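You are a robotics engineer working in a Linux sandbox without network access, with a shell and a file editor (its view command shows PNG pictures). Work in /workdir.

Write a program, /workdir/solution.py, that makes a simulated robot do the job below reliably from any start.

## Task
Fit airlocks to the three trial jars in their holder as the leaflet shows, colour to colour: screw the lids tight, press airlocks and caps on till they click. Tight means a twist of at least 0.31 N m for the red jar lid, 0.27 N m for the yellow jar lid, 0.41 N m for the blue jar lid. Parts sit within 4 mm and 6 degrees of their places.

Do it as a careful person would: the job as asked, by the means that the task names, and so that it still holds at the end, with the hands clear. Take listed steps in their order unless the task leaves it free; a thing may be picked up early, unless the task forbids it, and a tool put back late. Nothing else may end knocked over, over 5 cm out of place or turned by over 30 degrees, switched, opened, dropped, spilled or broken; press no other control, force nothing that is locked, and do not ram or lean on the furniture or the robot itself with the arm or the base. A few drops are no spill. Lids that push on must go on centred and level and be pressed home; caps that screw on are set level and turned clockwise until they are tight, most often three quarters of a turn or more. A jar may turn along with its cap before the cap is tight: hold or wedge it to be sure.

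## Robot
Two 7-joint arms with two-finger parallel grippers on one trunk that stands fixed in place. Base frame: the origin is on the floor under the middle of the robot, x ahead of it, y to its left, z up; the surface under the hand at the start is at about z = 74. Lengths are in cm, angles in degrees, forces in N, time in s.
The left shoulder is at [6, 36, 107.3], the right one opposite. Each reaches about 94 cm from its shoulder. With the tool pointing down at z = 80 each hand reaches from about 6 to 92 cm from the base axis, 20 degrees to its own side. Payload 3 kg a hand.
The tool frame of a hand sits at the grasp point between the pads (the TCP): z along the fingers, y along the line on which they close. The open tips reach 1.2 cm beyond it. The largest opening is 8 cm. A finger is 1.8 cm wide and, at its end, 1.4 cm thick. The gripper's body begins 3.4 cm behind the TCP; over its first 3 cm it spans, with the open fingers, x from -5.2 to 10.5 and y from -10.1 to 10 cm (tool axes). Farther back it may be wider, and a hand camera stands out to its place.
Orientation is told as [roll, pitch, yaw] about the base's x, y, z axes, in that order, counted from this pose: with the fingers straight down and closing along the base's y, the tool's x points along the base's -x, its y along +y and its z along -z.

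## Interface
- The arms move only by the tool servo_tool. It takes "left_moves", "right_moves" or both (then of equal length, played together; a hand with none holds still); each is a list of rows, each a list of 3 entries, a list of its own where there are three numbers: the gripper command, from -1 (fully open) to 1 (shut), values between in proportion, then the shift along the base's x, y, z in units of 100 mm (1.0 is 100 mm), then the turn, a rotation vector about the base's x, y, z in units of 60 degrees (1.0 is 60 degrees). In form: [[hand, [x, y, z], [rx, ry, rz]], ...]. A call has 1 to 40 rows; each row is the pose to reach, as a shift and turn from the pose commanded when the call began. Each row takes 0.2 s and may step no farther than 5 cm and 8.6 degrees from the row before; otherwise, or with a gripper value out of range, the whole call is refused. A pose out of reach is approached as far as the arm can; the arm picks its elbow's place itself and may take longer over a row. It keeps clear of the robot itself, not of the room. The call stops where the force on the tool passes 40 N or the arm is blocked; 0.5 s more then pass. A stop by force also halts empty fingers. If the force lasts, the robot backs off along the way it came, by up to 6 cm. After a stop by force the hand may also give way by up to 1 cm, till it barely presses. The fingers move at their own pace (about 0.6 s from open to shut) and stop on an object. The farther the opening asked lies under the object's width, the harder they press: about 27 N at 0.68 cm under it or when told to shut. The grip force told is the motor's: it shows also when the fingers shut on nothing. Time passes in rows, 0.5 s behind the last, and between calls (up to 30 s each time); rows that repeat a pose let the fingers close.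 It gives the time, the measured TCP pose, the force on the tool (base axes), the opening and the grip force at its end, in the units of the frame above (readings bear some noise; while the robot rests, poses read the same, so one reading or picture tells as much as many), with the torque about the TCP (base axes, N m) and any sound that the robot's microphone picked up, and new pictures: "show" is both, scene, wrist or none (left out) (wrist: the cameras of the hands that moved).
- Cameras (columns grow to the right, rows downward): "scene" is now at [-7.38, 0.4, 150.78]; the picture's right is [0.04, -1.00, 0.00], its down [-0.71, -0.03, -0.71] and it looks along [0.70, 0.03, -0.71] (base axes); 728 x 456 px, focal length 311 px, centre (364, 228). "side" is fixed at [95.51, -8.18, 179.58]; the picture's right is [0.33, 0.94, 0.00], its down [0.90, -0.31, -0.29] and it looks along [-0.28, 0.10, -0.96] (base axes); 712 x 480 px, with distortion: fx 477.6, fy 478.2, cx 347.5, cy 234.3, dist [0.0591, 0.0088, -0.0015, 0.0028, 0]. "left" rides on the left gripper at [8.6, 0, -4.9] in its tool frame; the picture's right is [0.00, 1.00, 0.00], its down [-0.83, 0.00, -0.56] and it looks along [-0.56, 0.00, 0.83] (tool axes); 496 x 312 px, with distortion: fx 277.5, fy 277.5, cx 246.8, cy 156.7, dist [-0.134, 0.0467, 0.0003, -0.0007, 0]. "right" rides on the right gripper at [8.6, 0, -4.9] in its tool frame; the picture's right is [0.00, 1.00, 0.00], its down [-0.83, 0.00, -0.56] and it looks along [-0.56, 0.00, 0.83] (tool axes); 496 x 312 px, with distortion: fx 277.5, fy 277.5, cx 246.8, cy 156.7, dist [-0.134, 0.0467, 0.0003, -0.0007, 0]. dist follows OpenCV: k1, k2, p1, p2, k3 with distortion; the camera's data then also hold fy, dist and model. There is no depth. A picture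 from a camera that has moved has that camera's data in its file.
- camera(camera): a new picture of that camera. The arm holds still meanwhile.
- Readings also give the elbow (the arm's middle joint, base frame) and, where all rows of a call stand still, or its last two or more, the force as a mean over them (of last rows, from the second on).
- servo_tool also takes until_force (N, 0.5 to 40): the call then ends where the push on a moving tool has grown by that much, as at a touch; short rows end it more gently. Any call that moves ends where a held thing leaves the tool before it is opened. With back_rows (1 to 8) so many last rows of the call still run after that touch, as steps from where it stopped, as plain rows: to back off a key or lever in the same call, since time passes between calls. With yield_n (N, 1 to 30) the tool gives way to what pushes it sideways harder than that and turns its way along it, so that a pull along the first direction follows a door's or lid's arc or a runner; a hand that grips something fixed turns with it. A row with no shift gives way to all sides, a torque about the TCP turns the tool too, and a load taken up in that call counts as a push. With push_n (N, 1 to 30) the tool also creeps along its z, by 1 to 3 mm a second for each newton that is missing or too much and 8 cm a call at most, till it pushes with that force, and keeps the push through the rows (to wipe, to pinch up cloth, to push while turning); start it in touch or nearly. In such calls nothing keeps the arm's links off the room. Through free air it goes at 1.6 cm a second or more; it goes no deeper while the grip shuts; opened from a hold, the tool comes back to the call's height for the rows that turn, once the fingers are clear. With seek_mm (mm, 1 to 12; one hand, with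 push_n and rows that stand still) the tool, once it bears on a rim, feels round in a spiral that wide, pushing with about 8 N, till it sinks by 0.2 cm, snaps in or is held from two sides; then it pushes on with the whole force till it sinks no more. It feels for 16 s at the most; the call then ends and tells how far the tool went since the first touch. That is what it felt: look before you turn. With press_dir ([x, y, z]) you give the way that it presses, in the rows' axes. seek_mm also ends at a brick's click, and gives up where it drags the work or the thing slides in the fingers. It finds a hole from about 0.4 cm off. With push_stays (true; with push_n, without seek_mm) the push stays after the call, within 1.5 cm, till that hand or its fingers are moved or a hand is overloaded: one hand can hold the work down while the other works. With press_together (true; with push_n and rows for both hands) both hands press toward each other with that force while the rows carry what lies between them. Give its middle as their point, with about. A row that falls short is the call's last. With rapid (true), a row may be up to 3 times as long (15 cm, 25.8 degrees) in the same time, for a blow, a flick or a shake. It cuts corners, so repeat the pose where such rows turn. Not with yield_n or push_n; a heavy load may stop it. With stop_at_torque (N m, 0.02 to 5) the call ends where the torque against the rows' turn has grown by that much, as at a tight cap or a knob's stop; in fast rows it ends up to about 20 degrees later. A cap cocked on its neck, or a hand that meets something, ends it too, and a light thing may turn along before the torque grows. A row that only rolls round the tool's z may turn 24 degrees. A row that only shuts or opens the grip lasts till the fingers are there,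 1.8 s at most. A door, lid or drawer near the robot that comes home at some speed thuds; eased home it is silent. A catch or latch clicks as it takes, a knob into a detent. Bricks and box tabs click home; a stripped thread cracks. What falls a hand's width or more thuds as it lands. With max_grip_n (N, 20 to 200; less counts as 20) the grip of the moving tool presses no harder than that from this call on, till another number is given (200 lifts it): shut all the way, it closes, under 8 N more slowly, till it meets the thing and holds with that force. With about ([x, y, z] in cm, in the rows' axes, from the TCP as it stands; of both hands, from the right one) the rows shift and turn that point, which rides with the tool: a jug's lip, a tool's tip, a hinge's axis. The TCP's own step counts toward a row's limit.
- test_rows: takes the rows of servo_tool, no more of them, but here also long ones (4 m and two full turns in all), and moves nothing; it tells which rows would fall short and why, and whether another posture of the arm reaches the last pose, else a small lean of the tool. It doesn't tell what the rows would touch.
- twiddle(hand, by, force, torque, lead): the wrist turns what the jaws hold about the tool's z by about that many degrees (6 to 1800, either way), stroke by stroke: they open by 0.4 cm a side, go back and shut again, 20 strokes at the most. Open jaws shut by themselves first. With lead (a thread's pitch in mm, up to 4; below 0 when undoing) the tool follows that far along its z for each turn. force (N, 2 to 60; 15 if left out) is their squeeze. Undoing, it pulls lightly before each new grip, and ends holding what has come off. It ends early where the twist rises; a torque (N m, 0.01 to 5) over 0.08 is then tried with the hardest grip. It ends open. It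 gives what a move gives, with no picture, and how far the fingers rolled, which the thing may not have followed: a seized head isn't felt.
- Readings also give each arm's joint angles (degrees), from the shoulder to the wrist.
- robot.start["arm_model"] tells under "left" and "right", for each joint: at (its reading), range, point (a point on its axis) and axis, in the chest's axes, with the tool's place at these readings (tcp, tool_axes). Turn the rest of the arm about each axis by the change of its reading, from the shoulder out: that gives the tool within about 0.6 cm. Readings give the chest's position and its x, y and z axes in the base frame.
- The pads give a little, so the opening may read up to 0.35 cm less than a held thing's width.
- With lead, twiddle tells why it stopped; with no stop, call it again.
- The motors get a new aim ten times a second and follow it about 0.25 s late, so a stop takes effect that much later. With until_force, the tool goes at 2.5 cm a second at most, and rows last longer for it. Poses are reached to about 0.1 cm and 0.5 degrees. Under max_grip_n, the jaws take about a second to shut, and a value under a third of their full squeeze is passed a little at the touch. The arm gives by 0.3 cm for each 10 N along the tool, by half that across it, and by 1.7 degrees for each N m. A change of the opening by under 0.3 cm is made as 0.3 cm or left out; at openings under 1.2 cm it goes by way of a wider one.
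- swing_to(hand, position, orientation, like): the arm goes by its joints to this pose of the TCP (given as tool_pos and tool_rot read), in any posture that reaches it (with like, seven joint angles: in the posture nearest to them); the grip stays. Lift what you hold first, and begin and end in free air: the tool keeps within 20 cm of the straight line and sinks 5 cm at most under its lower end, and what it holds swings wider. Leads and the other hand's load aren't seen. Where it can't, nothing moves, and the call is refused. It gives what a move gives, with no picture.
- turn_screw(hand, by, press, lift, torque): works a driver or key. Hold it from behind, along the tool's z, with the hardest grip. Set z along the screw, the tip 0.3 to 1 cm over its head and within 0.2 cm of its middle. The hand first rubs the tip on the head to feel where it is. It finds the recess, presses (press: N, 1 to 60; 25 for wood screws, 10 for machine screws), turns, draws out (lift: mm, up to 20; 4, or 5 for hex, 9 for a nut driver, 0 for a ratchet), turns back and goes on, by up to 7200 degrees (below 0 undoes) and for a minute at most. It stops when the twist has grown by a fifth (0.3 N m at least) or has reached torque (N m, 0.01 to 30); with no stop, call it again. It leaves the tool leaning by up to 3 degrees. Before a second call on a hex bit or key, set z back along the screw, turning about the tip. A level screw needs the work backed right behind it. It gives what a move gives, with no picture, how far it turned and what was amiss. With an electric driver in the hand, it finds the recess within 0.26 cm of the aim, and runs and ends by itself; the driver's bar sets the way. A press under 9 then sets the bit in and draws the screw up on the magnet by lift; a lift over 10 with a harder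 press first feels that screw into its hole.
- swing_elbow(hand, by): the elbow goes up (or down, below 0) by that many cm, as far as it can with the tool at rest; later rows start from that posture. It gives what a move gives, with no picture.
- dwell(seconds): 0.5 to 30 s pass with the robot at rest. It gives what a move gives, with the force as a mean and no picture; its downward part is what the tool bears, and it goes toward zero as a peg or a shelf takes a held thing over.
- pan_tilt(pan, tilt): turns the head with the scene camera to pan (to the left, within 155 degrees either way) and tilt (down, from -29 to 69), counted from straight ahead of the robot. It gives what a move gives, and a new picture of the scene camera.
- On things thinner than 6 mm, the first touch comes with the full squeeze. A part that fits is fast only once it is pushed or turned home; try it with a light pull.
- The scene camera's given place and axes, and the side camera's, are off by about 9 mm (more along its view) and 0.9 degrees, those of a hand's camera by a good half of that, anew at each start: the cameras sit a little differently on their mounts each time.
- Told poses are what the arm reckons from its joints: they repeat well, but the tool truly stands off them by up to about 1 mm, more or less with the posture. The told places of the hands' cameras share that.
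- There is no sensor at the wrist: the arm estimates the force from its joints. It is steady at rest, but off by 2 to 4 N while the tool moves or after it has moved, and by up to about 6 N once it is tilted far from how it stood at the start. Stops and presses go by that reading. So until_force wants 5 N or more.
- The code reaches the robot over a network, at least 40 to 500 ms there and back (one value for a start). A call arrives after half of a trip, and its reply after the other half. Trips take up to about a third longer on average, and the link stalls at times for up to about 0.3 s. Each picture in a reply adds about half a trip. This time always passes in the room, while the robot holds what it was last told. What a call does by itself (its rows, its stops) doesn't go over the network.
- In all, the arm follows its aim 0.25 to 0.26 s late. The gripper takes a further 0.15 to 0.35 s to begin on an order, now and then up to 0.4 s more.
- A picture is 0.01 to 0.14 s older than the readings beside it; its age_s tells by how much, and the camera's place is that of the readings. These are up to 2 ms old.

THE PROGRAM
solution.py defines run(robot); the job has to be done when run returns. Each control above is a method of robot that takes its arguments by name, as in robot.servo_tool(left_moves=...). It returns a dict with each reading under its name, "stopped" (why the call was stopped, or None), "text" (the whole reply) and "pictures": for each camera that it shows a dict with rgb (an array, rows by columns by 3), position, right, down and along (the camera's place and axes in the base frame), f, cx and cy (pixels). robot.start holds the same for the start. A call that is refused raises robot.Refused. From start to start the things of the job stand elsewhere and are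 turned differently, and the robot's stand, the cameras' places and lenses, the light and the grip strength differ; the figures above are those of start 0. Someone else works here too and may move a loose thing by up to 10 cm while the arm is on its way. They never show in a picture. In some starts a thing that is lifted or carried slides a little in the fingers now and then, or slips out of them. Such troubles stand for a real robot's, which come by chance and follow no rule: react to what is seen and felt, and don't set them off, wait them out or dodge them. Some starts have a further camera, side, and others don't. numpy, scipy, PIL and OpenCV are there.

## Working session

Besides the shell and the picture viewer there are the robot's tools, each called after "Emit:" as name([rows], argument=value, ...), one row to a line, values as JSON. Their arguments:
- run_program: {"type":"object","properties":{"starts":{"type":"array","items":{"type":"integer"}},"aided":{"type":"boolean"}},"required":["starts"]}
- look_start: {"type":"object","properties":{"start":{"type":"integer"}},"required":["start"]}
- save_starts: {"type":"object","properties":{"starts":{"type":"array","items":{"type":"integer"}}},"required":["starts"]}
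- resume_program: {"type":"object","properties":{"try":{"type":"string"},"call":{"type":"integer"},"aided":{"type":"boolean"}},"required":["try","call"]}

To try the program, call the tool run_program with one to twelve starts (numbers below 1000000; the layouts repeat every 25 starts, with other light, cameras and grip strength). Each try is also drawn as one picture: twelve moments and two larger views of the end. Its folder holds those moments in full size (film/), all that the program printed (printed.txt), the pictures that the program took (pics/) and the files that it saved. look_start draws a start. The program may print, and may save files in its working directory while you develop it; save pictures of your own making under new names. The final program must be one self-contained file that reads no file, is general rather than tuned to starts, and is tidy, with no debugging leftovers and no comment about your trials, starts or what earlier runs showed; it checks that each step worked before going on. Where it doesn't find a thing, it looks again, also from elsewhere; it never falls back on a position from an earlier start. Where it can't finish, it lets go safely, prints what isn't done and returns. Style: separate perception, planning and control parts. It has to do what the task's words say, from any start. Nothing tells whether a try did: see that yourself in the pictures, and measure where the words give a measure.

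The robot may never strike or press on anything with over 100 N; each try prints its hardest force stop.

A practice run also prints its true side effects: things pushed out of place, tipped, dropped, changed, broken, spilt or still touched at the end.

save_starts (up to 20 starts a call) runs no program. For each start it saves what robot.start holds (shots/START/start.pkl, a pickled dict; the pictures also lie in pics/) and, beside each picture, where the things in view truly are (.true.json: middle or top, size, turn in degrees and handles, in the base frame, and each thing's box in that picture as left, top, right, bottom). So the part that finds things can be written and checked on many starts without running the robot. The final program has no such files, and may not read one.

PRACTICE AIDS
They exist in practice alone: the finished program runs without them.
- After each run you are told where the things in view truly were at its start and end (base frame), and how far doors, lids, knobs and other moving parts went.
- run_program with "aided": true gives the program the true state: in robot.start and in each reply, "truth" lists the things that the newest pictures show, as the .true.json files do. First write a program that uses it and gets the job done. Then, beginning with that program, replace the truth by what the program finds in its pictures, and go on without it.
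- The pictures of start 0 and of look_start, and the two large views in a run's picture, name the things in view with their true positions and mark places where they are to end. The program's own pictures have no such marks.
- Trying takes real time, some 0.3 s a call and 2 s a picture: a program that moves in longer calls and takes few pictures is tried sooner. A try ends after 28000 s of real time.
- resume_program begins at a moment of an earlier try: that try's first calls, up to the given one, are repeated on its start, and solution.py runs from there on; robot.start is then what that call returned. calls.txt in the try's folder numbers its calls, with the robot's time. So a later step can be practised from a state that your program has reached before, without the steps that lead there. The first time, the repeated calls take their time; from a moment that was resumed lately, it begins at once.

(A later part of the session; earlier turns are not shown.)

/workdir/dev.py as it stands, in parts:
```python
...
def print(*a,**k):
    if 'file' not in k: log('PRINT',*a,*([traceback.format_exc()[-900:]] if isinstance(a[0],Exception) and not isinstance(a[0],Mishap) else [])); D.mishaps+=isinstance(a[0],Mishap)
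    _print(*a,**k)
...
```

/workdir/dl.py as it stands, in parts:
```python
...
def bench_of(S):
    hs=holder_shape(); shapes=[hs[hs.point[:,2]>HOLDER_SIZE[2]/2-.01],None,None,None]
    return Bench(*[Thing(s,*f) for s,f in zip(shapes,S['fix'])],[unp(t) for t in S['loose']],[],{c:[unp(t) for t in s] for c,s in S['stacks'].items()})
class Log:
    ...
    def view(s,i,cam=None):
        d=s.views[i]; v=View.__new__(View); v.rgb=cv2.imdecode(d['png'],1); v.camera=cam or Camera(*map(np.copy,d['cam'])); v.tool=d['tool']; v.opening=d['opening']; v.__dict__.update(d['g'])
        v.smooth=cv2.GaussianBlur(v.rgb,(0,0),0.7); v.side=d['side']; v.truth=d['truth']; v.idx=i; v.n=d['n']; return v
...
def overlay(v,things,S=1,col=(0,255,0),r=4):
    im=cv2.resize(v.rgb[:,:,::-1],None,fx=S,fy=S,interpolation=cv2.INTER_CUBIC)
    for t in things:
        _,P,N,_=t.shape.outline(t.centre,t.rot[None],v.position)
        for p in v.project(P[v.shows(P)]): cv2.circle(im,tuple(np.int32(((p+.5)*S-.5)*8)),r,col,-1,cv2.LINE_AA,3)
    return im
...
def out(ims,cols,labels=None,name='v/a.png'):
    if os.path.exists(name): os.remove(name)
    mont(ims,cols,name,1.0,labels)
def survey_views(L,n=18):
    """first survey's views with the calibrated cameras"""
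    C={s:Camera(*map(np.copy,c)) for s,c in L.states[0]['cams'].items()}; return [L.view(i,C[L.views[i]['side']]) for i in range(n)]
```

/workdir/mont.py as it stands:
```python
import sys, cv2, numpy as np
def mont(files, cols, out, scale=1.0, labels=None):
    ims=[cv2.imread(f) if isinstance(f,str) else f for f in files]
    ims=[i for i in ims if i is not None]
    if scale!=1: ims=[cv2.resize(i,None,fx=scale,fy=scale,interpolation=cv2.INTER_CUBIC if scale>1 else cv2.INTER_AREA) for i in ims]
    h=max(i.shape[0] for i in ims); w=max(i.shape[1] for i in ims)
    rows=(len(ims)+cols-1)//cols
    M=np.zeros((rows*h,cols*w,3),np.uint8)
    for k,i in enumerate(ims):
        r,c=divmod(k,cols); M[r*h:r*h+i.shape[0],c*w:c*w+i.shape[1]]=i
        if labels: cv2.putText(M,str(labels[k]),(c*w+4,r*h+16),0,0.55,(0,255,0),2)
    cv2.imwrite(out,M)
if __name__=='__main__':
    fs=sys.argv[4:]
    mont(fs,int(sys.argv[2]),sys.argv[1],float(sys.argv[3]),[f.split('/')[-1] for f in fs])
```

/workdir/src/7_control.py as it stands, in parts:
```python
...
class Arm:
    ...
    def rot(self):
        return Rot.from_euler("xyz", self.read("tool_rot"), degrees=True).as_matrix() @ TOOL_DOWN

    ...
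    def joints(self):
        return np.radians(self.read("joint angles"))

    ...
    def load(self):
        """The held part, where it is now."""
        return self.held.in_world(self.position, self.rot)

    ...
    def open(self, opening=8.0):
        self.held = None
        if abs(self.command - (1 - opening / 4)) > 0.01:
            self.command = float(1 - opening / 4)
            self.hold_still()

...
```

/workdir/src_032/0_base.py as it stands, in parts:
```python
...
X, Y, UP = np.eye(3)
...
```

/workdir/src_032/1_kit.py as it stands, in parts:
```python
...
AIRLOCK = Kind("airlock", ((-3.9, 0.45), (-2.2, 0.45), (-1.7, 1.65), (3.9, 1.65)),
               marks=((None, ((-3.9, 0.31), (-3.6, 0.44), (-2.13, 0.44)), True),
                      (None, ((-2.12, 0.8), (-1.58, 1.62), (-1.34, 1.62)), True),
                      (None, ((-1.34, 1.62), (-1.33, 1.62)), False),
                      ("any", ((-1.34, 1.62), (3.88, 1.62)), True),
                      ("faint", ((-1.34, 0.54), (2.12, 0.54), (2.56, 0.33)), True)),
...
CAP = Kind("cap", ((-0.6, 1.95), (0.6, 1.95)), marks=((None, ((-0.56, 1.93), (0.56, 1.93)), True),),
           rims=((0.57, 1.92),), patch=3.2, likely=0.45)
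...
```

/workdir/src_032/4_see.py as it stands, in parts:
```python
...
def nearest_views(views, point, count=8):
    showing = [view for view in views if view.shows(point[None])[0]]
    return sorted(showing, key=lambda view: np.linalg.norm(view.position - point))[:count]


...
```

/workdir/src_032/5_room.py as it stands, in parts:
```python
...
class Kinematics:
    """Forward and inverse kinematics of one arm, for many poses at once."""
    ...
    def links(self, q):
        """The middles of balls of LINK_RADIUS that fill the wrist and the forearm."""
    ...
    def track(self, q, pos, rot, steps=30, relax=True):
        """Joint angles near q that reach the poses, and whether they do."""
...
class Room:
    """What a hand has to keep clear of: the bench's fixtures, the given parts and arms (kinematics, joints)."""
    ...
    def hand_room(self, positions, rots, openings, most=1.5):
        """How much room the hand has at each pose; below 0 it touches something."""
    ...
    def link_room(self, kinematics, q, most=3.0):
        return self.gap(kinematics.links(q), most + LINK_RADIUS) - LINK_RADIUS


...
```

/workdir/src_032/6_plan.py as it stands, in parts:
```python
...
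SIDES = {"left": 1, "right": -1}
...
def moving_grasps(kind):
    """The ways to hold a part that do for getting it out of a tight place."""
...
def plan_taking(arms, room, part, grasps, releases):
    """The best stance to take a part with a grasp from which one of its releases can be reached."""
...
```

Emit:
run_program(starts=[280,283,284,285,287,288,291,293,294,298])

```text
start 280: the program ran to its end; ended at 992 s after 467 calls; force stops 0; side effects: none; picture: runs/032_start280/film.png
truly, at the start (base frame, cm): red trial jar middle [75.8, 1.1, 80.4], turned 25.0 degrees; white float middle [68.9, -1.7, 76.6], turned -78.0 degrees; yellow trial jar middle [81.1, 27.2, 79.4], turned 14.0 degrees; white float middle [64.0, -29.0, 76.0], turned 44.0 degrees; blue trial jar middle [75.1, 14.9, 80.4], turned -93.0 degrees; white float middle [62.6, -36.9, 76.0], turned -46.0 degrees; red jar lid middle [64.1, 29.4, 75.9], turned -11.0 degrees; red airlock middle [66.5, -32.6, 76.6], turned -93.0 degrees; red airlock cap middle [76.8, -12.3, 75.6], turned 8.0 degrees; yellow jar lid middle [65.6, 16.6, 75.9], turned 24.0 degrees; yellow airlock middle [84.4, -45.6, 75.7], turned -48.0 degrees; yellow airlock cap middle [52.4, -40.0, 74.6], turned -18.0 degrees; blue jar lid middle [48.2, 23.9, 75.4], turned -137.0 degrees; blue airlock middle [76.0, -21.1, 76.6], turned -179.0 degrees; blue airlock cap middle [61.3, -43.7, 74.6], turned 139.0 degrees; jar holder middle [59.0, -4.0, 76.8], turned -90.0 degrees
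truly, at the end (base frame, cm): red trial jar middle [59.8, 5.5, 81.4], turned -33.0 degrees; white float middle [59.9, 5.4, 90.8], turned 118.0 degrees; yellow trial jar middle [59.8, -4.1, 81.4], turned -20.0 degrees; white float middle [59.8, -13.7, 90.8], turned -22.0 degrees; blue trial jar middle [59.8, -13.6, 81.4], turned 118.0 degrees; white float middle [59.9, -4.2, 90.8], turned -173.0 degrees; red jar lid middle [59.8, 5.5, 86.6], turned -107.0 degrees; red airlock middle [59.8, 5.5, 89.6], turned 39.0 degrees; red airlock cap middle [59.8, 5.5, 93.2], turned 169.0 degrees; yellow jar lid middle [59.8, -4.1, 86.6], turned -174.0 degrees; yellow airlock middle [59.8, -4.1, 89.6], turned -31.0 degrees; yellow airlock cap middle [59.8, -4.1, 93.2], turned -109.0 degrees; blue jar lid middle [59.8, -13.6, 86.6], turned -149.0 degrees; blue airlock middle [59.8, -13.6, 89.6], turned -103.0 degrees; blue airlock cap middle [59.8, -13.6, 93.2], turned -161.0 degrees; straining cloth middle [62.0, -55.1, 76.0], its own corners [[58.6, -49.5, 74.1], [57.1, -59.5, 74.1], [64.2, -63.0, 74.1], [67.8, -45.5, 74.1]], 29% lying open
red stack: done
yellow stack: done
blue stack: done

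start 283: the program ran to its end; ended at 1011 s after 499 calls; force stops 0; side effects: none; picture: runs/032_start283/film.png
truly, at the start (base frame, cm): red trial jar middle [72.5, 12.0, 80.4], turned -90.0 degrees; white float middle [73.4, 3.6, 76.6], turned -168.0 degrees; yellow trial jar middle [75.3, 46.1, 76.8], turned -23.0 degrees; white float middle [73.6, -34.9, 75.0], turned -4.0 degrees; blue trial jar middle [72.5, 21.0, 80.4], turned -90.0 degrees; white float middle [64.5, -30.0, 76.6], turned -90.0 degrees; red jar lid middle [62.1, 34.6, 75.9], turned -11.0 degrees; red airlock middle [76.4, -23.4, 76.6], turned 99.0 degrees; red airlock cap middle [68.1, -18.1, 75.6], turned -11.0 degrees; yellow jar lid middle [63.5, 21.0, 75.9], turned -90.0 degrees; yellow airlock middle [68.6, -30.6, 76.6], turned 88.0 degrees; yellow airlock cap middle [47.7, -6.7, 74.6], turned -163.0 degrees; blue jar lid middle [47.9, 30.1, 75.0], turned -28.0 degrees; blue airlock middle [73.8, -14.1, 76.6], turned 168.0 degrees; blue airlock cap middle [56.0, -22.4, 75.6], turned 54.0 degrees; jar holder middle [59.0, 1.0, 76.8], turned -90.0 degrees
truly, at the end (base frame, cm): red trial jar middle [59.9, 10.6, 81.4], turned 99.0 degrees; white float middle [60.0, 1.1, 90.8], turned -177.0 degrees; yellow trial jar middle [59.9, 0.9, 81.4], turned -136.0 degrees; white float middle [59.9, -8.3, 90.8], turned -131.0 degrees; blue trial jar middle [59.9, -8.4, 81.4], turned -128.0 degrees; white float middle [60.0, 10.7, 90.8], turned -120.0 degrees; red jar lid middle [59.9, 10.6, 86.6], turned -166.0 degrees; red airlock middle [59.9, 10.6, 89.6], turned 148.0 degrees; red airlock cap middle [59.9, 10.6, 93.3], turned 86.0 degrees; yellow jar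 lid middle [59.9, 0.9, 86.6], turned -143.0 degrees; yellow airlock middle [59.9, 0.9, 89.6], turned 78.0 degrees; yellow airlock cap middle [59.9, 0.9, 93.2], turned 150.0 degrees; blue jar lid middle [59.9, -8.4, 86.6], turned 153.0 degrees; blue airlock middle [59.9, -8.4, 89.6], turned -73.0 degrees; blue airlock cap middle [59.9, -8.4, 93.2], turned 152.0 degrees; straining cloth middle [62.0, -50.1, 76.0], its own corners [[58.6, -44.5, 74.1], [57.1, -54.5, 74.1], [64.2, -58.0, 74.1], [67.8, -40.5, 74.1]], 29% lying open
red stack: done
yellow stack: done
blue stack: done

start 284: the program ran to its end; ended at 946 s after 441 calls; force stops 0; side effects: none; picture: runs/032_start284/film.png
truly, at the start (base frame, cm): red trial jar middle [73.6, -3.9, 80.4], turned 140.0 degrees; white float middle [66.0, -21.5, 76.6], turned 16.0 degrees; yellow trial jar middle [76.4, 33.5, 79.4], turned 101.0 degrees; white float middle [66.3, -28.4, 76.6], turned -90.0 degrees; blue trial jar middle [72.5, 16.0, 80.4], turned -90.0 degrees; white float middle [66.5, -37.4, 76.6], turned 80.0 degrees; red jar lid middle [63.5, 25.0, 75.9], turned -90.0 degrees; red airlock middle [73.0, -29.0, 79.3], turned -90.0 degrees; red airlock cap middle [71.8, 7.1, 75.6], turned -104.0 degrees; yellow jar lid middle [63.5, 16.0, 75.9], turned -90.0 degrees; yellow airlock middle [71.0, -45.2, 75.7], turned 81.0 degrees; yellow airlock cap middle [44.4, -15.4, 74.6], turned -133.0 degrees; blue jar lid middle [58.2, 33.1, 75.0], turned 153.0 degrees; blue airlock middle [76.8, -16.6, 76.6], turned 68.0 degrees; blue airlock cap middle [53.6, -42.6, 74.6], turned -179.0 degrees; jar holder middle [59.0, -4.0, 76.8], turned -90.0 degrees
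truly, at the end (base frame, cm): red trial jar middle [59.8, 5.4, 81.4], turned 179.0 degrees; white float middle [59.6, -13.6, 90.8], turned 16.0 degrees; yellow trial jar middle [59.6, -4.0, 81.4], turned -38.0 degrees; white float middle [59.7, -4.0, 90.8], turned 106.0 degrees; blue trial jar middle [59.7, -13.6, 81.4], turned 121.0 degrees; white float middle [59.8, 5.3, 90.8], turned -95.0 degrees; red jar lid middle [59.8, 5.4, 86.6], turned 171.0 degrees; red airlock middle [59.8, 5.4, 89.6], turned -46.0 degrees; red airlock cap middle [59.8, 5.4, 93.2], turned 127.0 degrees; yellow jar lid middle [59.6, -4.0, 86.6], turned -171.0 degrees; yellow airlock middle [59.6, -4.0, 89.6], turned 7.0 degrees; yellow airlock cap middle [59.6, -4.0, 93.2], turned 99.0 degrees; blue jar lid middle [59.7, -13.6, 86.6], turned -131.0 degrees; blue airlock middle [59.7, -13.6, 89.6], turned -66.0 degrees; blue airlock cap middle [59.7, -13.6, 93.2], turned 17.0 degrees; straining cloth middle [62.0, -55.1, 76.0], its own corners [[58.6, -49.5, 74.1], [57.1, -59.5, 74.1], [64.2, -63.0, 74.1], [67.8, -45.5, 74.1]], 29% lying open
red stack: done
yellow stack: done
blue stack: done

start 285: the program ran to its end; ended at 1239 s after 615 calls; force stops 0; side effects: none; picture: runs/032_start285/film.png
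truly, at the start (base frame, cm): red trial jar middle [70.6, 12.9, 80.4], turned 96.0 degrees; white float middle [78.7, 5.0, 75.0], turned 87.0 degrees; yellow trial jar middle [75.2, 48.7, 76.8], turned 5.0 degrees; white float middle [64.5, -19.0, 76.6], turned -90.0 degrees; blue trial jar middle [71.5, 22.4, 80.4], turned 132.0 degrees; white float middle [80.3, -18.5, 75.1], turned 88.0 degrees; red jar lid middle [63.0, 41.0, 75.7], turned 93.0 degrees; red airlock middle [69.3, -20.2, 76.6], turned -168.0 degrees; red airlock cap middle [69.8, -3.4, 75.6], turned 135.0 degrees; yellow jar lid middle [63.5, 26.0, 75.9], turned -90.0 degrees; yellow airlock middle [73.0, -25.0, 79.3], turned -90.0 degrees; yellow airlock cap middle [48.2, -6.9, 74.6], turned -154.0 degrees; blue jar lid middle [53.4, 36.6, 75.9], turned 114.0 degrees; blue airlock middle [78.2, -9.3, 76.5], turned -13.0 degrees; blue airlock cap middle [57.3, -27.0, 75.6], turned -115.0 degrees; jar holder middle [59.0, 6.0, 76.8], turned -90.0 degrees
truly, at the end (base frame, cm): red trial jar middle [59.7, 15.6, 81.4], turned -91.0 degrees; white float middle [59.9, 15.7, 90.8], turned -23.0 degrees; yellow trial jar middle [59.6, 6.0, 81.4], turned 51.0 degrees; white float middle [59.6, 6.0, 90.8], turned -7.0 degrees; blue trial jar middle [59.8, -3.7, 81.4], turned 100.0 degrees; white float middle [59.8, -3.6, 90.8], turned -88.0 degrees; red jar lid middle [59.7, 15.6, 86.6], turned -160.0 degrees; red airlock middle [59.7, 15.6, 89.6], turned 61.0 degrees; red airlock cap middle [59.7, 15.6, 93.2], turned 8.0 degrees; yellow jar lid middle [59.6, 6.0, 86.6], turned -169.0 degrees; yellow airlock middle [59.6, 6.0, 89.6], turned -173.0 degrees; yellow airlock cap middle [59.6, 6.0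, 93.2], turned 93.0 degrees; blue jar lid middle [59.8, -3.7, 86.6], turned 154.0 degrees; blue airlock middle [59.8, -3.7, 89.6], turned -44.0 degrees; blue airlock cap middle [59.8, -3.7, 93.2], turned 43.0 degrees; straining cloth middle [62.0, -45.1, 76.0], its own corners [[58.6, -39.5, 74.1], [57.1, -49.5, 74.1], [64.2, -53.0, 74.1], [67.8, -35.5, 74.1]], 29% lying open
the red jar isn't where it was
the white float doesn't go into its seat
red stack: done
yellow stack: done
blue stack: done

start 287: the program ran to its end; ended at 943 s after 464 calls; force stops 0; side effects: none; picture: runs/032_start287/film.png
truly, at the start (base frame, cm): red trial jar middle [72.5, 2.0, 80.4], turned -90.0 degrees; white float middle [68.6, -21.1, 76.6], turned 41.0 degrees; yellow trial jar middle [85.8, 23.1, 76.8], turned 94.0 degrees; white float middle [64.5, -34.0, 76.6], turned -90.0 degrees; blue trial jar middle [70.0, 11.0, 80.4], turned 20.0 degrees; white float middle [78.7, -32.2, 75.0], turned -89.0 degrees; red jar lid middle [61.7, 25.6, 75.8], turned -144.0 degrees; red airlock middle [73.0, -34.0, 79.3], turned -90.0 degrees; red airlock cap middle [75.9, -18.4, 75.6], turned 59.0 degrees; yellow jar lid middle [72.7, -8.4, 75.9], turned -58.0 degrees; yellow airlock middle [73.0, -40.0, 79.3], turned -90.0 degrees; yellow airlock cap middle [50.3, -16.3, 75.3], turned 80.0 degrees; blue jar lid middle [49.4, 19.1, 75.6], turned 83.0 degrees; blue airlock middle [73.0, -28.0, 79.3], turned -90.0 degrees; blue airlock cap middle [56.3, -48.0, 74.6], turned -100.0 degrees; jar holder middle [59.0, -9.0, 76.8], turned -90.0 degrees
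truly, at the end (base frame, cm): red trial jar middle [59.9, 0.4, 81.4], turned -169.0 degrees; white float middle [59.8, -9.1, 90.8], turned -4.0 degrees; yellow trial jar middle [59.7, -9.1, 81.4], turned -12.0 degrees; white float middle [60.0, 0.3, 90.8], turned -134.0 degrees; blue trial jar middle [59.8, -18.5, 81.4], turned -19.0 degrees; white float middle [60.0, -18.3, 90.8], turned 3.0 degrees; red jar lid middle [59.9, 0.4, 86.6], turned 145.0 degrees; red airlock middle [59.9, 0.4, 89.6], turned 61.0 degrees; red airlock cap middle [59.9, 0.4, 93.2], turned 121.0 degrees; yellow jar lid middle [59.7, -9.1, 86.6], turned 129.0 degrees; yellow airlock middle [59.7, -9.1, 89.6], turned -113.0 degrees; yellow airlock cap middle [59.7, -9.1, 93.2], turned -153.0 degrees; blue jar lid middle [59.8, -18.5, 86.6], turned 55.0 degrees; blue airlock middle [59.8, -18.5, 89.6], turned 135.0 degrees; blue airlock cap middle [59.8, -18.5, 93.2], turned 130.0 degrees; straining cloth middle [61.9, -59.9, 76.0], its own corners [[58.4, -53.8, 74.1], [57.1, -64.5, 74.1], [64.2, -68.0, 74.1], [68.0, -50.4, 74.1]], 30% lying open
the yellow jar isn't where it was
red stack: done
yellow stack: done
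blue stack: done

start 288: the program ran to its end; ended at 949 s after 468 calls; force stops 0; side effects: none; picture: runs/032_start288/film.png
truly, at the start (base frame, cm): red trial jar middle [77.9, -3.5, 80.4], turned 162.0 degrees; white float middle [77.5, -12.2, 76.6], turned 134.0 degrees; yellow trial jar middle [85.4, 24.5, 79.4], turned -140.0 degrees; white float middle [73.2, -31.1, 76.6], turned 24.0 degrees; blue trial jar middle [79.5, 9.6, 80.4], turned 7.0 degrees; white float middle [84.2, -40.9, 75.0], turned 93.0 degrees; red jar lid middle [68.5, 20.0, 75.9], turned -90.0 degrees; red airlock middle [78.0, -34.0, 79.3], turned -90.0 degrees; red airlock cap middle [73.2, -17.6, 75.6], turned -55.0 degrees; yellow jar lid middle [68.5, 11.0, 75.9], turned -90.0 degrees; yellow airlock middle [76.1, -51.9, 75.7], turned 81.0 degrees; yellow airlock cap middle [64.5, -36.0, 75.6], turned -25.0 degrees; blue jar lid middle [59.7, 23.9, 75.9], turned -1.0 degrees; blue airlock middle [84.2, -26.5, 75.6], turned -1.0 degrees; blue airlock cap middle [68.1, -47.9, 74.6], turned 96.0 degrees; jar holder middle [64.0, -9.0, 76.8], turned -90.0 degrees
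truly, at the end (base frame, cm): red trial jar middle [65.0, 0.4, 81.4], turned -156.0 degrees; white float middle [65.0, -9.1, 90.8], turned 44.0 degrees; yellow trial jar middle [64.9, -9.1, 81.4], turned -71.0 degrees; white float middle [65.1, 0.4, 90.8], turned 3.0 degrees; blue trial jar middle [64.8, -18.6, 81.4], turned -77.0 degrees; white float middle [64.9, -18.7, 90.8], turned -61.0 degrees; red jar lid middle [65.0, 0.4, 86.6], turned 180.0 degrees; red airlock middle [65.0, 0.4, 89.6], turned -91.0 degrees; red airlock cap middle [65.0, 0.4, 93.2], turned -71.0 degrees; yellow jar lid middle [64.9, -9.1, 86.6], turned -175.0 degrees; yellow airlock middle [64.9, -9.1, 89.6], turned -115.0 degrees; yellow airlock cap middle [64.9, -9.1, 93.2], turned 68.0 degrees; blue jar lid middle [64.8, -18.6, 86.6], turned -178.0 degrees; blue airlock middle [64.8, -18.6, 89.6], turned 150.0 degrees; blue airlock cap middle [64.8, -18.6, 93.2], turned 65.0 degrees; straining cloth middle [67.0, -60.1, 76.0], its own corners [[63.6, -54.5, 74.1], [62.1, -64.5, 74.1], [69.2, -68.0, 74.1], [72.8, -50.5, 74.1]], 29% lying open
the white float isn't where it was
red stack: done
yellow stack: done
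blue stack: done

start 291: the program ran to its end; ended at 982 s after 482 calls; force stops 1, the hardest at 40 N; side effects: none; picture: runs/032_start291/film.png
truly, at the start (base frame, cm): red trial jar middle [72.5, 7.0, 80.4], turned -90.0 degrees; white float middle [71.2, -19.6, 76.6], turned 114.0 degrees; yellow trial jar middle [80.1, 39.5, 76.8], turned 176.0 degrees; white float middle [68.0, -26.8, 76.6], turned -160.0 degrees; blue trial jar middle [72.5, 16.0, 80.4], turned -90.0 degrees; white float middle [65.5, -35.7, 76.6], turned -62.0 degrees; red jar lid middle [64.2, 26.3, 75.9], turned 39.0 degrees; red airlock middle [73.0, -29.0, 79.3], turned -90.0 degrees; red airlock cap middle [76.2, 0.1, 75.6], turned -87.0 degrees; yellow jar lid middle [63.5, 16.0, 75.9], turned -90.0 degrees; yellow airlock middle [73.0, -35.0, 79.3], turned -90.0 degrees; yellow airlock cap middle [55.8, -43.1, 74.6], turned 166.0 degrees; blue jar lid middle [54.7, 24.3, 75.9], turned -75.0 degrees; blue airlock middle [72.0, -9.4, 76.6], turned -156.0 degrees; blue airlock cap middle [59.0, -32.3, 75.6], turned 140.0 degrees; jar holder middle [59.0, -4.0, 76.8], turned -90.0 degrees
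truly, at the end (base frame, cm): red trial jar middle [59.9, 5.4, 81.4], turned 61.0 degrees; white float middle [60.0, 5.4, 90.8], turned 128.0 degrees; yellow trial jar middle [59.8, -4.1, 81.4], turned -1.0 degrees; white float middle [59.7, -13.4, 90.8], turned -100.0 degrees; blue trial jar middle [59.7, -13.4, 81.4], turned 115.0 degrees; white float middle [59.9, -4.1, 90.8], turned 133.0 degrees; red jar lid middle [59.9, 5.4, 86.6], turned -80.0 degrees; red airlock middle [59.9, 5.4, 89.6], turned -23.0 degrees; red airlock cap middle [59.9, 5.4, 93.2], turned -154.0 degrees; yellow jar lid middle [59.8, -4.1, 86.6], turned -170.0 degrees; yellow airlock middle [59.8, -4.1, 89.6], turned -23.0 degrees; yellow airlock cap middle [59.8, -4.1, 93.2], turned 76.0 degrees; blue jar lid middle [59.7, -13.4, 86.6], turned 114.0 degrees; blue airlock middle [59.7, -13.4, 89.6], turned -65.0 degrees; blue airlock cap middle [59.7, -13.4, 93.2], turned -10.0 degrees; straining cloth middle [62.0, -55.1, 76.0], its own corners [[58.6, -49.5, 74.1], [57.1, -59.5, 74.1], [64.2, -63.0, 74.1], [67.8, -45.5, 74.1]], 29% lying open
the left hand fell short: stopped in row 3 (left hand): the force on the tool passed its limit at 40 N (the readings are from after the stop); the commanded pose is now the measured one
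red stack: done
yellow stack: done
blue stack: done

start 293: the program ran to its end; ended at 1349 s after 633 calls; force stops 0; side effects: none; picture: runs/032_start293/film.png
truly, at the start (base frame, cm): red trial jar middle [72.5, 17.0, 80.4], turned -90.0 degrees; white float middle [68.7, 1.4, 76.6], turned -112.0 degrees; yellow trial jar middle [79.3, 42.3, 79.4], turned 32.0 degrees; white float middle [64.5, -19.0, 76.6], turned -90.0 degrees; blue trial jar middle [75.7, 7.7, 80.4], turned 59.0 degrees; white float middle [64.5, -25.0, 76.6], turned -90.0 degrees; red jar lid middle [63.5, 35.0, 75.9], turned -90.0 degrees; red airlock middle [79.1, -17.5, 75.7], turned 5.0 degrees; red airlock cap middle [70.3, -5.5, 75.6], turned -119.0 degrees; yellow jar lid middle [69.0, 25.9, 75.9], turned -59.0 degrees; yellow airlock middle [69.2, -26.3, 76.6], turned -148.0 degrees; yellow airlock cap middle [46.1, 1.4, 74.6], turned 5.0 degrees; blue jar lid middle [59.6, 42.7, 75.4], turned -91.0 degrees; blue airlock middle [69.8, -12.8, 76.7], turned 1.0 degrees; blue airlock cap middle [58.9, -28.6, 75.4], turned 106.0 degrees; jar holder middle [59.0, 6.0, 76.8], turned -90.0 degrees
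truly, at the end (base frame, cm): red trial jar middle [60.0, 15.6, 81.4], turned 143.0 degrees; white float middle [60.0, 15.6, 90.8], turned -105.0 degrees; yellow trial jar middle [59.9, 6.1, 81.4], turned -159.0 degrees; white float middle [59.8, 6.1, 90.8], turned -7.0 degrees; blue trial jar middle [59.7, -3.7, 81.4], turned -180.0 degrees; white float middle [59.7, -3.7, 90.8], turned 1.0 degrees; red jar lid middle [60.0, 15.6, 86.6], turned -32.0 degrees; red airlock middle [60.0, 15.6, 89.6], turned 116.0 degrees; red airlock cap middle [60.0, 15.6, 93.2], turned 122.0 degrees; yellow jar lid middle [59.9, 6.1, 86.6], turned -176.0 degrees; yellow airlock middle [59.9, 6.1, 89.6], turned -22.0 degrees; yellow airlock cap middle [59.9, 6.1, 93.2], turned 43.0 degrees; blue jar lid middle [59.7, -3.7, 86.6], turned -67.0 degrees; blue airlock middle [59.7, -3.7, 89.6], turned -135.0 degrees; blue airlock cap middle [59.7, -3.7, 93.2], turned 76.0 degrees; straining cloth middle [61.9, -45.0, 75.9], its own corners [[58.6, -39.4, 74.1], [57.1, -49.5, 74.1], [64.2, -53.0, 74.1], [68.6, -35.2, 74.1]], 30% lying open
the yellow lid isn't where it was
the yellow airlock slipped out of the right hand
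the blue airlock slipped out of the left hand
the blue airlock slipped out of the left hand
the blue cap slipped out of the right hand
red stack: done
yellow stack: done
blue stack: done

start 294: the program ran to its end; ended at 952 s after 479 calls; force stops 0; side effects: none; picture: runs/032_start294/film.png
truly, at the start (base frame, cm): red trial jar middle [72.5, 17.0, 80.4], turned -90.0 degrees; white float middle [72.1, 8.6, 76.6], turned 143.0 degrees; yellow trial jar middle [80.7, 34.8, 79.4], turned 27.0 degrees; white float middle [67.8, -17.3, 76.6], turned 64.0 degrees; blue trial jar middle [75.0, 26.1, 80.4], turned -89.0 degrees; white float middle [67.6, -23.9, 76.6], turned -29.0 degrees; red jar lid middle [63.3, 36.8, 75.9], turned -30.0 degrees; red airlock middle [76.8, -19.1, 76.6], turned -118.0 degrees; red airlock cap middle [67.9, 0.7, 75.6], turned -179.0 degrees; yellow jar lid middle [63.5, 26.0, 75.9], turned -90.0 degrees; yellow airlock middle [72.8, -35.5, 75.7], turned 83.0 degrees; yellow airlock cap middle [59.5, -23.7, 75.6], turned -16.0 degrees; blue jar lid middle [54.5, 36.4, 75.9], turned -14.0 degrees; blue airlock middle [79.5, -4.3, 75.9], turned 22.0 degrees; blue airlock cap middle [43.4, -7.2, 74.6], turned 173.0 degrees; jar holder middle [59.0, 6.0, 76.8], turned -90.0 degrees
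truly, at the end (base frame, cm): red trial jar middle [60.0, 15.5, 81.4], turned -176.0 degrees; white float middle [60.0, 15.5, 90.8], turned -113.0 degrees; yellow trial jar middle [60.0, 5.9, 81.4], turned -2.0 degrees; white float middle [59.8, -3.7, 90.8], turned 50.0 degrees; blue trial jar middle [59.7, -3.6, 81.4], turned 128.0 degrees; white float middle [59.9, 5.7, 90.8], turned -172.0 degrees; red jar lid middle [60.0, 15.5, 86.6], turned 171.0 degrees; red airlock middle [60.0, 15.5, 89.6], turned 150.0 degrees; red airlock cap middle [60.0, 15.5, 93.2], turned 53.0 degrees; yellow jar lid middle [60.0, 5.9, 86.6], turned -171.0 degrees; yellow airlock middle [60.0, 5.9, 89.6], turned -149.0 degrees; yellow airlock cap middle [60.0, 5.9, 93.2], turned 171.0 degrees; blue jar lid middle [59.7, -3.6, 86.6], turned 25.0 degrees; blue airlock middle [59.7, -3.6, 89.6], turned -101.0 degrees; blue airlock cap middle [59.7, -3.6, 93.2], turned 135.0 degrees; straining cloth middle [62.0, -45.1, 76.0], its own corners [[58.6, -39.5, 74.1], [57.1, -49.5, 74.1], [64.2, -53.0, 74.1], [67.8, -35.5, 74.1]], 29% lying open
red stack: done
yellow stack: done
blue stack: done

start 298: the program ran to its end; ended at 1091 s after 495 calls; force stops 0; side effects: none; picture: runs/032_start298/film.png
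truly, at the start (base frame, cm): red trial jar middle [78.4, -3.5, 80.4], turned -102.0 degrees; white float middle [72.7, -16.4, 76.6], turned -29.0 degrees; yellow trial jar middle [78.2, 28.2, 80.4], turned 90.0 degrees; white float middle [70.6, -27.7, 76.6], turned -43.0 degrees; blue trial jar middle [77.9, 4.8, 80.4], turned 75.0 degrees; white float middle [71.1, -34.6, 76.6], turned 123.0 degrees; red jar lid middle [66.7, 25.3, 75.9], turned -88.0 degrees; red airlock middle [78.0, -29.0, 79.3], turned -90.0 degrees; red airlock cap middle [77.5, -12.0, 75.6], turned -90.0 degrees; yellow jar lid middle [68.5, 16.0, 75.9], turned -90.0 degrees; yellow airlock middle [78.0, -35.0, 79.3], turned -90.0 degrees; yellow airlock cap middle [55.0, -17.2, 75.2], turned -90.0 degrees; blue jar lid middle [56.1, 24.2, 75.9], turned 107.0 degrees; blue airlock middle [77.5, -17.4, 76.6], turned -72.0 degrees; blue airlock cap middle [60.2, -38.4, 75.5], turned 127.0 degrees; jar holder middle [64.0, -4.0, 76.8], turned -90.0 degrees
truly, at the end (base frame, cm): red trial jar middle [64.7, 5.4, 81.4], turned -76.0 degrees; white float middle [64.6, 5.3, 90.8], turned 151.0 degrees; yellow trial jar middle [64.9, -4.1, 81.4], turned -49.0 degrees; white float middle [64.9, -4.2, 90.8], turned 47.0 degrees; blue trial jar middle [64.8, -13.3, 81.4], turned 25.0 degrees; white float middle [64.7, -13.4, 90.8], turned -147.0 degrees; red jar lid middle [64.7, 5.4, 86.6], turned -179.0 degrees; red airlock middle [64.7, 5.4, 89.6], turned -22.0 degrees; red airlock cap middle [64.7, 5.4, 93.2], turned -90.0 degrees; yellow jar lid middle [64.9, -4.1, 86.6], turned -169.0 degrees; yellow airlock middle [64.9, -4.1, 89.6], turned -83.0 degrees; yellow airlock cap middle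 [64.9, -4.1, 93.2], turned -134.0 degrees; blue jar lid middle [64.8, -13.3, 86.6], turned -60.0 degrees; blue airlock middle [64.8, -13.3, 89.6], turned -48.0 degrees; blue airlock cap middle [64.8, -13.3, 93.3], turned 35.0 degrees; straining cloth middle [67.0, -55.1, 76.0], its own corners [[63.6, -49.5, 74.1], [62.1, -59.5, 74.1], [69.2, -63.0, 74.1], [72.8, -45.5, 74.1]], 29% lying open
no airlock for the red stack is found and in reach
the right jaws stopped at 0.00 cm instead of 3.90 cm
red stack: done
yellow stack: done
blue stack: done
```

```bash
cd /workdir; echo == 291; grep -n -B14 -A4 "passed its limit" runs/032_start291/dev.txt | cut -c1-190 | head -24; echo == 285; grep -n -B32 -A12 "doesn't go into" runs/032_start285/dev.txt | cut -c1-170
```

```text
== 291
7-      red lid r0.88 at [64.19 26.23 75.95] t0.0 
8-      blue lid r0.86 at [54.69 24.2  75.94] t0.0 
9-      yellow lid r0.84 at [63.5  15.96 75.95] t0.0 
10-      yellow jar r0.73 at [80.17 39.44 76.8 ] t90.0 
11-      red jar r0.69 at [72.55  6.97 80.4 ] t0.0 
12-      blue jar r0.67 at [72.58 16.02 80.4 ] t0.0 
13-      blue airlock r0.67 at [72.   -9.45 76.65] t90.0 
14-      red airlock r0.59 at [ 73.03 -28.96  79.3 ] t0.0 
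15-      yellow airlock r0.58 at [ 73.04 -34.98  79.3 ] t0.0 
16-      white float r0.82 at [ 68.   -26.79  76.65] t0.0 
17-      white float r0.82 at [ 65.54 -35.67  76.65] t0.0 
18-      white float r0.81 at [ 71.2  -19.62  76.66] t0.0
19-[40 74s w358] PLAN 11.3s red cap -> None left cost 2.84 open 5.5 w3.9 off [0.4 0.  1.2] slant 40 lean 40
20-[42 107s w384]  way 0.2s free 3.0 n2
21:[45 114s w394] stopped servo_tool stopped in row 3 (left hand): the force on the tool passed its limit at 40 N (the readings are from after the stop); the commanded pose is now the measur
22:[45 114s w394] PRINT the left hand fell short: stopped in row 3 (left hand): the force on the tool passed its limit at 40 N (the readings are from after the stop); the commanded pose is n
23-[46 115s w397]  way 0.2s free 3.0 n2
24-[47 117s w401]   MOVE off [-0.05  0.   -0.47] swing_over [-0.2  0.8  0.6]
25-[87 190s w506]  review red jar r0.34 at [59.78  4.86 81.85] t10.7
26-[87 190s w508]  review yellow jar r0.31 at [60.04 -3.93 81.4 ] t0.2
== 285
213-[401 838s w2056]  base v68 yellow/4 r0.57 [59.62  5.94] moved [ 0.03 -0.02]
214-[401 838s w2058] PLAN 2.5s white float -> None left cost 1.56 open 3.7 w2.1 off [0.7 0.  0. ] slant 90 lean 0
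215-[403 845s w2066]  way 0.2s free 3.0 n2
216-[407 854s w2076]  rest v69 white float r0.57 at [78.58  5.04 75.05] t90.0 moved [0.02 0.   0.  ] 0
217-[407 854s w2076]  hollow v69 end1 0.04 std 0.21 d13
218-[409 857s w2080]   feel 10 short 0.11 [78.59  5.03 75.86] F [-1.3 -0.3 -0.1] None
219-[410 859s w2081]   shut 1.97/2.10 F29.2
220-[412 861s w2087]  held v70 white float r0.64 at [78.71  5.04 78.09] t89.5 moved [-0.08  0.01 -0.08] 0.2 w1.97
221-[416 872s w2110]   feel 6 short 0.61 [66.83 33.03 76.87] F [ 1.7 -0.1 -1.6] white float r0.64 at [66.91 33.04 76.16] t90.2
222-[418 874s w2121] PLAN 6.4s white float -> red left cost 1.63 open 3.7 w2.1 off [0.4 0.  1.7] slant 90 lean 0
223-[422 888s w2136]  rest v71 white float r0.74 at [66.96 32.98 76.05] t90.0 moved [ 0.05 -0.06 -0.  ] 0
224-[422 888s w2136]  hollow v71 end-1 -0.02 std 0.09 d11
225-[424 892s w2139]   feel 10 short 0.04 [65.28 33.   76.46] F [0.4 1.9 0.2] None
226-[425 893s w2141]   shut 1.97/2.10 F28.9
227-[426 894s w2144]  way 0.2s free 3.0 n2
228-[431 902s w2159]  held v72 white float r0.77 at [59.69 15.46 97.61] t0.1 moved [0.02 0.   0.01] 0.0 w1.97
229-[431 902s w2159]  base v72 red/3 r0.68 [59.85 15.6 ] moved [0.18 0.17]
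230-[433 905s w2167]   feel 7 short 0.57 [60.17 15.85 95.54] F [ 3.4 -3.4  2.2] white float r0.77 at [59.84 15.59 93.84] t0.1
231-[436 910s w2176]   feel 7 short 0.57 [60.46 15.84 95.54] F [ 4.2 -4.   1.8] white float r0.77 at [60.13 15.58 93.84] t0.1
232-[439 914s w2186]   feel 7 short 0.57 [59.89 15.83 95.54] F [ 1.6 -4.7  3.7] white float r0.77 at [59.56 15.58 93.84] t0.1
233-[442 918s w2195]   feel 7 short 0.58 [60.3  16.04 95.55] F [ 1.2 -3.5  3.8] white float r0.77 at [59.97 15.79 93.85] t0.1
234-[445 923s w2204]   feel 7 short 0.58 [60.08 15.58 95.54] F [ 2.1 -4.5  2.8] white float r0.77 at [59.75 15.33 93.84] t0.1
235-[448 927s w2213]   feel 7 short 0.57 [60.06 16.02 95.54] F [ 3.1 -2.1  2.5] white float r0.77 at [59.74 15.77 93.84] t0.2
236-[451 932s w2223]   feel 7 short 0.54 [60.31 15.59 95.51] F [ 2.9 -3.   2.1] white float r0.77 at [59.97 15.34 93.81] t0.4
237-[455 936s w2231]  held v73 white float r0.79 at [59.82 15.56 97.59] t0.6 moved [-0.    0.02 -0.  ] 0.2 w1.97
238-[455 936s w2232]  base v73 red/3 r0.74 [59.91 15.64] moved [0.06 0.04]
239-[457 939s w2237]   feel 7 short 1.98 [60.75 15.93 96.93] F [ 2.1 -3.9  3.1] white float r0.79 at [60.43 15.67 95.23] t0.2
240-[460 942s w2243]   feel 7 short 1.98 [59.7  15.89 96.93] F [ 2.8 -3.3  3.5] white float r0.79 at [59.38 15.64 95.23] t0.4
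241-[463 945s w2250]   feel 7 short 1.97 [60.5  16.31 96.92] F [ 1.4 -3.5  1.8] white float r0.79 at [60.18 16.04 95.22] t0.3
242-[466 949s w2260]   feel 7 short 0.57 [60.02 15.45 95.52] F [ 1.4 -3.1  4.1] white float r0.79 at [59.7  15.18 93.82] t0.3
243-[469 953s w2268]   feel 7 short 1.97 [60.   16.31 96.92] F [ 3.7 -3.9  1.6] white float r0.79 at [59.68 16.06 95.22] t0.4
244-[472 957s w2277]   feel 7 short 0.58 [60.43 15.45 95.53] F [ 2.2 -2.9  2.8] white float r0.79 at [60.11 15.18 93.83] t0.3
245:[474 959s w2283] PRINT the white float doesn't go into its seat
246-[475 960s w2285]  held v74 white float r0.79 at [59.97 15.67 97.69] t0.2 moved [-0.   -0.01 -0.01] 0.2 w1.97
247-[475 960s w2287]  way 0.4s free 3.0 n2
248-[480 974s w2310]   feel 6 short 0.49 [65.3  33.04 76.44] F [-0.6  1.6 -0.2] white float r0.79 at [67.   33.03 76.04] t90.0
249-[526 1056s w2413]  fitted v75+17 red lid r0.65 at [59.81 15.59 86.58] t0.1 moved [-0.07 -0.08 -0.02]
250-[526 1056s w2414]  review white float r0.38 at [60.   15.75 92.22] t11.9
251-[526 1056s w2414]  fitted v75+17 yellow lid r0.61 at [59.6   5.98 86.59] t0.1 moved [-0.    0.01 -0.01]
252-[526 1056s w2416]  review yellow cap r0.30 at [59.8   6.16 92.71] t11.8
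253-[526 1056s w2416]  fitted v75+17 blue lid r0.62 at [59.79 -3.64 86.58] t0.2 moved [ 0.   -0.03 -0.02]
254-[526 1056s w2417]  review blue cap r0.20 at [59.87 -3.11 93.2 ] t0.0
255-[526 1056s w2423] find_parts 6s v75..92 4/4 
256-      red cap r0.93 at [ 43.95 -21.96  74.6 ] t0.0 
257-      yellow cap r0.90 at [48.18 -6.89 74.6 ] t0.0 
```

```bash
cd /workdir && echo == 298; grep -n -B12 -A6 "no airlock for" runs/032_start298/dev.txt | cut -c1-180; grep -n "red airlock" runs/032_start298/dev.txt | cut -c1-170 | head -12; grep -n -B6 -A6 "stopped at 0.00" runs/032_start298/dev.txt | cut -c1-180; echo == 293; grep -n -B5 "PRINT.*slipped" runs/032_start293/dev.txt | cut -c1-150 | grep -v "way \|stopped s"
```

```text
== 298
144-[271 579s w1328] PLAN 10.7s yellow airlock -> yellow right cost 0.00 open 4.9 w3.3 off [0.  0.  2.4] slant 30 lean 30
145-[276 597s w1345]  rest v47 yellow airlock r0.72 at [ 78.01 -35.06  79.3 ] t0.0 moved [ 0.05 -0.03  0.  ] 0
146-[278 600s w1348]   feel 10 short 0.06 [ 78.02 -35.01  81.69] F [-0.2  1.1 -0.3] None
147-[279 602s w1350]   shut 3.26/3.30 F33.1
148-[284 610s w1365]  held v48 yellow airlock r0.69 at [64.7  -4.2  93.96] t0.3 moved [-0.03  0.05 -0.02] 0.2 w3.26
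149-[284 610s w1365]  base v48 yellow/2 r0.91 [64.73 -4.21] moved [-0.05 -0.03]
150-[286 614s w1373]   feel 7 short 0.47 [64.78 -4.14 92.14] F [-0.6  1.   1.3] yellow airlock r0.69 at [64.76 -4.16 89.77] t0.4
151-[287 619s w1384] heard snap
152-[287 619s w1384]   feel 22 short 1.50 [64.88 -4.16 92.04] F [0.4 0.1 0.6] yellow airlock r0.69 at [64.86 -4.19 89.67] t0.4
153-[290 622s w1390]  fitted v49+0 yellow airlock r0.65 at [64.91 -4.16 89.6 ] t0.1 moved [0.18 0.06 0.  ]
154-[290 622s w1390]  base v49 yellow/3 r0.59 [64.91 -4.18] moved [0.18 0.03]
155-[290 622s w1404] PLAN 11.3s none
156:[290 622s w1404] PRINT no airlock for the red stack is found and in reach
157-[331 710s w1509]  fitted v50+17 red lid r0.92 at [64.68  5.34 86.6 ] t0.1 moved [ 0.21 -0.18 -0.  ]
158-[331 710s w1515]  review red airlock r0.23 at [63.32  4.42 88.71] t91.9
159-[331 710s w1515]  fitted v50+17 yellow lid r0.67 at [64.88 -4.11 86.61] t0.2 moved [ 0.03 -0.04  0.01]
160-[331 710s w1517]  review white float r0.34 at [65.54 -4.28 90.8 ] t0.1
161-[331 710s w1518]  fitted v50+17 blue lid r0.65 at [ 64.73 -13.33  86.6 ] t0.1 moved [ 0.06 -0.06 -0.  ]
162-[331 710s w1519]  review white float r0.38 at [ 64.52 -13.42  92.8 ] t35.4
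14:      red airlock r0.59 at [99.   50.16 75.65] t90.0 
158:[331 710s w1515]  review red airlock r0.23 at [63.32  4.42 88.71] t91.9
167:      red airlock r0.58 at [ 78.01 -28.97  79.3 ] t0.0 
171:[331 710s w1655] PLAN 5.7s red airlock -> red right cost 0.00 open 4.9 w3.3 off [0.  0.  2.4] slant 30 lean 30
172:[335 747s w1683]  rest v68 red airlock r0.67 at [ 77.95 -29.09  79.3 ] t0.0 moved [-0.05 -0.12 -0.  ] 0
175:[343 761s w1705]  held v69 red airlock r0.79 at [64.45  5.63 94.04] t0.2 moved [-0.05  0.   -0.02] 0.3 w3.26
177:[345 763s w1712]  held v70 red airlock r0.74 at [64.69  5.29 92.97] t0.4 moved [-0.01  0.01  0.  ] 0.2 w3.26
179:[347 768s w1721]   feel 7 short 0.50 [64.77  5.22 92.17] F [ 0.  -0.1  0.1] red airlock r0.74 at [64.7   5.27 89.8 ] t0.1
181:[348 772s w1734]   feel 22 short 1.47 [64.89  5.25 92.03] F [ 0.6  0.  -0.3] red airlock r0.74 at [64.82  5.29 89.66] t0.0
182:[351 776s w1741]  fitted v71+0 red airlock r0.67 at [64.71  5.32 89.61] t0.1 moved [-0.02  0.06  0.01]
237-[450 1007s w2164]   feel 22 short 1.45 [ 64.9  -13.34  94.01] F [-0.8  0.   0.6] blue cap r0.80 at [ 64.84 -13.36  93.28] t0.6
238-[453 1010s w2171]  fitted v87+0 blue cap r0.89 at [ 64.65 -13.37  93.2 ] t0.1 moved [-0.11  0.01  0.  ]
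239-[453 1010s w2171]  base v87 blue/5 r0.46 [ 64.75 -13.39] moved [-0. -0.]
240-[453 1010s w2171] PLAN 0.5s red cap -> red right cost 0.06 open 5.5 w3.9 off [0.  0.  0.8] slant 0 lean 0
241-[457 1020s w2182]  rest v88 red cap r0.89 at [49.03 14.98 74.6 ] t0.0 moved [ 0.03 -0.06 -0.  ] 0
242-[459 1023s w2186]   feel 10 short 0.03 [49.04 15.01 75.41] F [-1.7  0.8 -0.3] None
243:[462 1028s w2190] PRINT the right jaws stopped at 0.00 cm instead of 3.90 cm
244-[473 1047s w2216] find_parts 1s v89..92 1/1 
245-      red cap r0.93 at [44.61 22.27 74.6 ] t0.0
246-[473 1047s w2217] PLAN 0.8s red cap -> red right cost 0.06 open 5.5 w3.9 off [0.  0.  0.8] slant 0 lean 0
247-[477 1058s w2228]  rest v93 red cap r0.82 at [44.6  22.28 74.6 ] t0.0 moved [-0.01  0.01 -0.  ] 0
248-[479 1062s w2232]   feel 10 short 0.05 [44.57 22.24 75.42] F [-0.7  1.4 -0.1] None
249-[480 1063s w2235]   shut 3.81/3.90 F32.9
== 293
196-[340 625s w1422]  rest v50 yellow airlock r0.81 at [ 69.21 -26.4   76.65] t90.0 moved [-0.01 -0.1   0.  ] 1
197-[342 628s w1425]   feel 10 short 0.03 [ 70.12 -28.65  77.22] F [ 0.8 -1.4  2.7] None
198-[343 630s w1427]   shut 3.17/3.30 F27.2
200:[345 633s w1432] PRINT the yellow airlock slipped out of the right hand
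--
228-[402 792s w1854] heard thud
230-[402 792s w1854] swing posture differs [ -49.   17.   57.   97.  -15.   75. -101.] [-60.2, 19.8, 70.9, 101.9, -24.6, 71.7, -111.8]
231:[402 792s w1854] PRINT the blue airlock slipped out of the left hand
--
234-[412 817s w1887] PLAN 1.3s blue airlock -> blue left cost 0.51 open 4.9 w3.3 off [0.  0.  2.4] slant 60 lean 30
235-[416 825s w1895]  rest v65 blue airlock r0.76 at [67.21 33.82 76.65] t90.0 moved [-0.03 -0.02 -0.  ] 1
236-[418 828s w1898]   feel 10 short 0.08 [65.84 31.83 76.64] F [-0.5 -1.1  2.4] None
237-[419 830s w1900]   shut 3.21/3.30 F26.8
239:[420 831s w1902] PRINT the blue airlock slipped out of the left hand
--
307-[553 1190s w2540]   feel 10 short 0.05 [ 58.75 -29.06  76.08] F [-1.6 -0.7  2.8] None
308-[554 1192s w2544]   shut 3.78/3.90 F27.3
309-[557 1198s w2558] heard thud
311-[557 1198s w2558] swing posture differs [  31.   19.    0.  107.    0.   54. -134.] [18.5, 16.5, -5.7, 108.4, 9.4, 70.8, 11.8]
312:[557 1198s w2558] PRINT the blue cap slipped out of the right hand
```

```bash
cd /workdir && export OMP_NUM_THREADS=1 OPENBLAS_NUM_THREADS=1 && sed -n 40,48p runs/032_start291/calls.txt | cut -c1-330; cat > t65.py <<'E'
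from dl import *
L=Log('032_start291'); S=L.states[0]; B=bench_of(S)
start=pickle.load(open('shots/16/start.pkl','rb')); K={s:Kinematics(start,s) for s in SIDES}
cap=[p for p in B.loose if p.kind is CAP and p.colour=='red'][0]
room=Room(B,[p for p in B.loose if p is not cap])
st=plan_taking(K,room,cap,moving_grasps(CAP),partial(set_down,B,cap))
print(st.side,st.position,st.rot[:,2],st.rot[:,0],st.back,np.degrees(st.joints),st.cost)
k=K[st.side]
q,_=k.track(st.joints[None],(st.position+st.back)[None],st.rot[None],10,False)
for h in (0,3,6,9,12,16,20):
    qq,ok=k.track(q,(st.position+st.back+h*UP)[None],st.rot[None],15,False)
    print(h,ok,np.degrees(qq[0]).round(),room.link_room(k,qq),room.hand_room((st.position+st.back+h*UP)[None],st.rot[None],np.array([5.5])))
print(k.links(q)[0]); print(B.leaflet.centre,B.holder.centre)
L2=Log('032_start285'); L3=Log('032_start298')
ims=[L2.view(69).rgb[:,:,::-1].copy(),L2.view(71).rgb[:,:,::-1].copy()]
V=survey_views(L3); B3=bench_of(L3.states[0]); p=[p for p in B3.loose if p.kind is AIRLOCK and p.colour=='red'][0]
for v in nearest_views(V,p.centre)[:2]: ims.append(overlay(v,[p],1,r=5))
print(len(nearest_views(V,p.centre)))
out(ims,2)
E
python t65.py; ls runs/032_start291/film
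```

```text
40 73.7 s servo_tool
41 105.1 s servo_tool
42 106.9 s swing_to
43 109.8 s swing_to
44 112.4 s swing_to
45 113.6 s servo_tool
46 114.9 s servo_tool
47 116.9 s servo_tool
48 119.5 s swing_to
left [75.92 -0.22 76.81] [ 0.45  0.45 -0.77] [0.54 0.54 0.64] [-2.05 -2.05  3.45] [ 36.04  68.45  -3.26  59.09 -46.35  54.82 -71.51] 2.840590929935331
0 [ True] [ 38.  63.  -3.  64. -46.  57. -70.] [3.] [1.5]
3 [ True] [ 38.  59.  -2.  66. -46.  58. -72.] [3.] [1.5]
6 [ True] [ 38.  56.  -2.  68. -46.  59. -73.] [3.] [1.5]
9 [ True] [ 38.  53.  -2.  68. -45.  61. -74.] [3.] [1.5]
12 [ True] [ 38.  51.  -1.  69. -45.  63. -76.] [3.] [1.5]
16 [ True] [ 38.  48.  -1.  68. -44.  65. -78.] [3.] [1.5]
20 [ True] [ 38.  45.  -1.  67. -43.  69. -81.] [3.] [1.5]
[[ 63.88 -12.26  97.11]
 [ 62.05  -8.24  97.56]
 [ 60.22  -4.21  98.01]
 [ 54.98  -6.12  93.77]
 [ 50.4   -2.9   97.98]
 [ 48.44   1.27 104.3 ]
 [ 46.49   5.45 110.63]
 [ 41.91   8.67 114.83]]
[88.51 -3.36 87.05] [59.01 -4.03 76.8 ]
2
00_0s.png
01_29s.png
02_52s.png
03_120s.png
04_145s.png
05_234s.png
06_295s.png
07_410s.png
08_514s.png
09_703s.png
10_843s.png
11_982s.png
```

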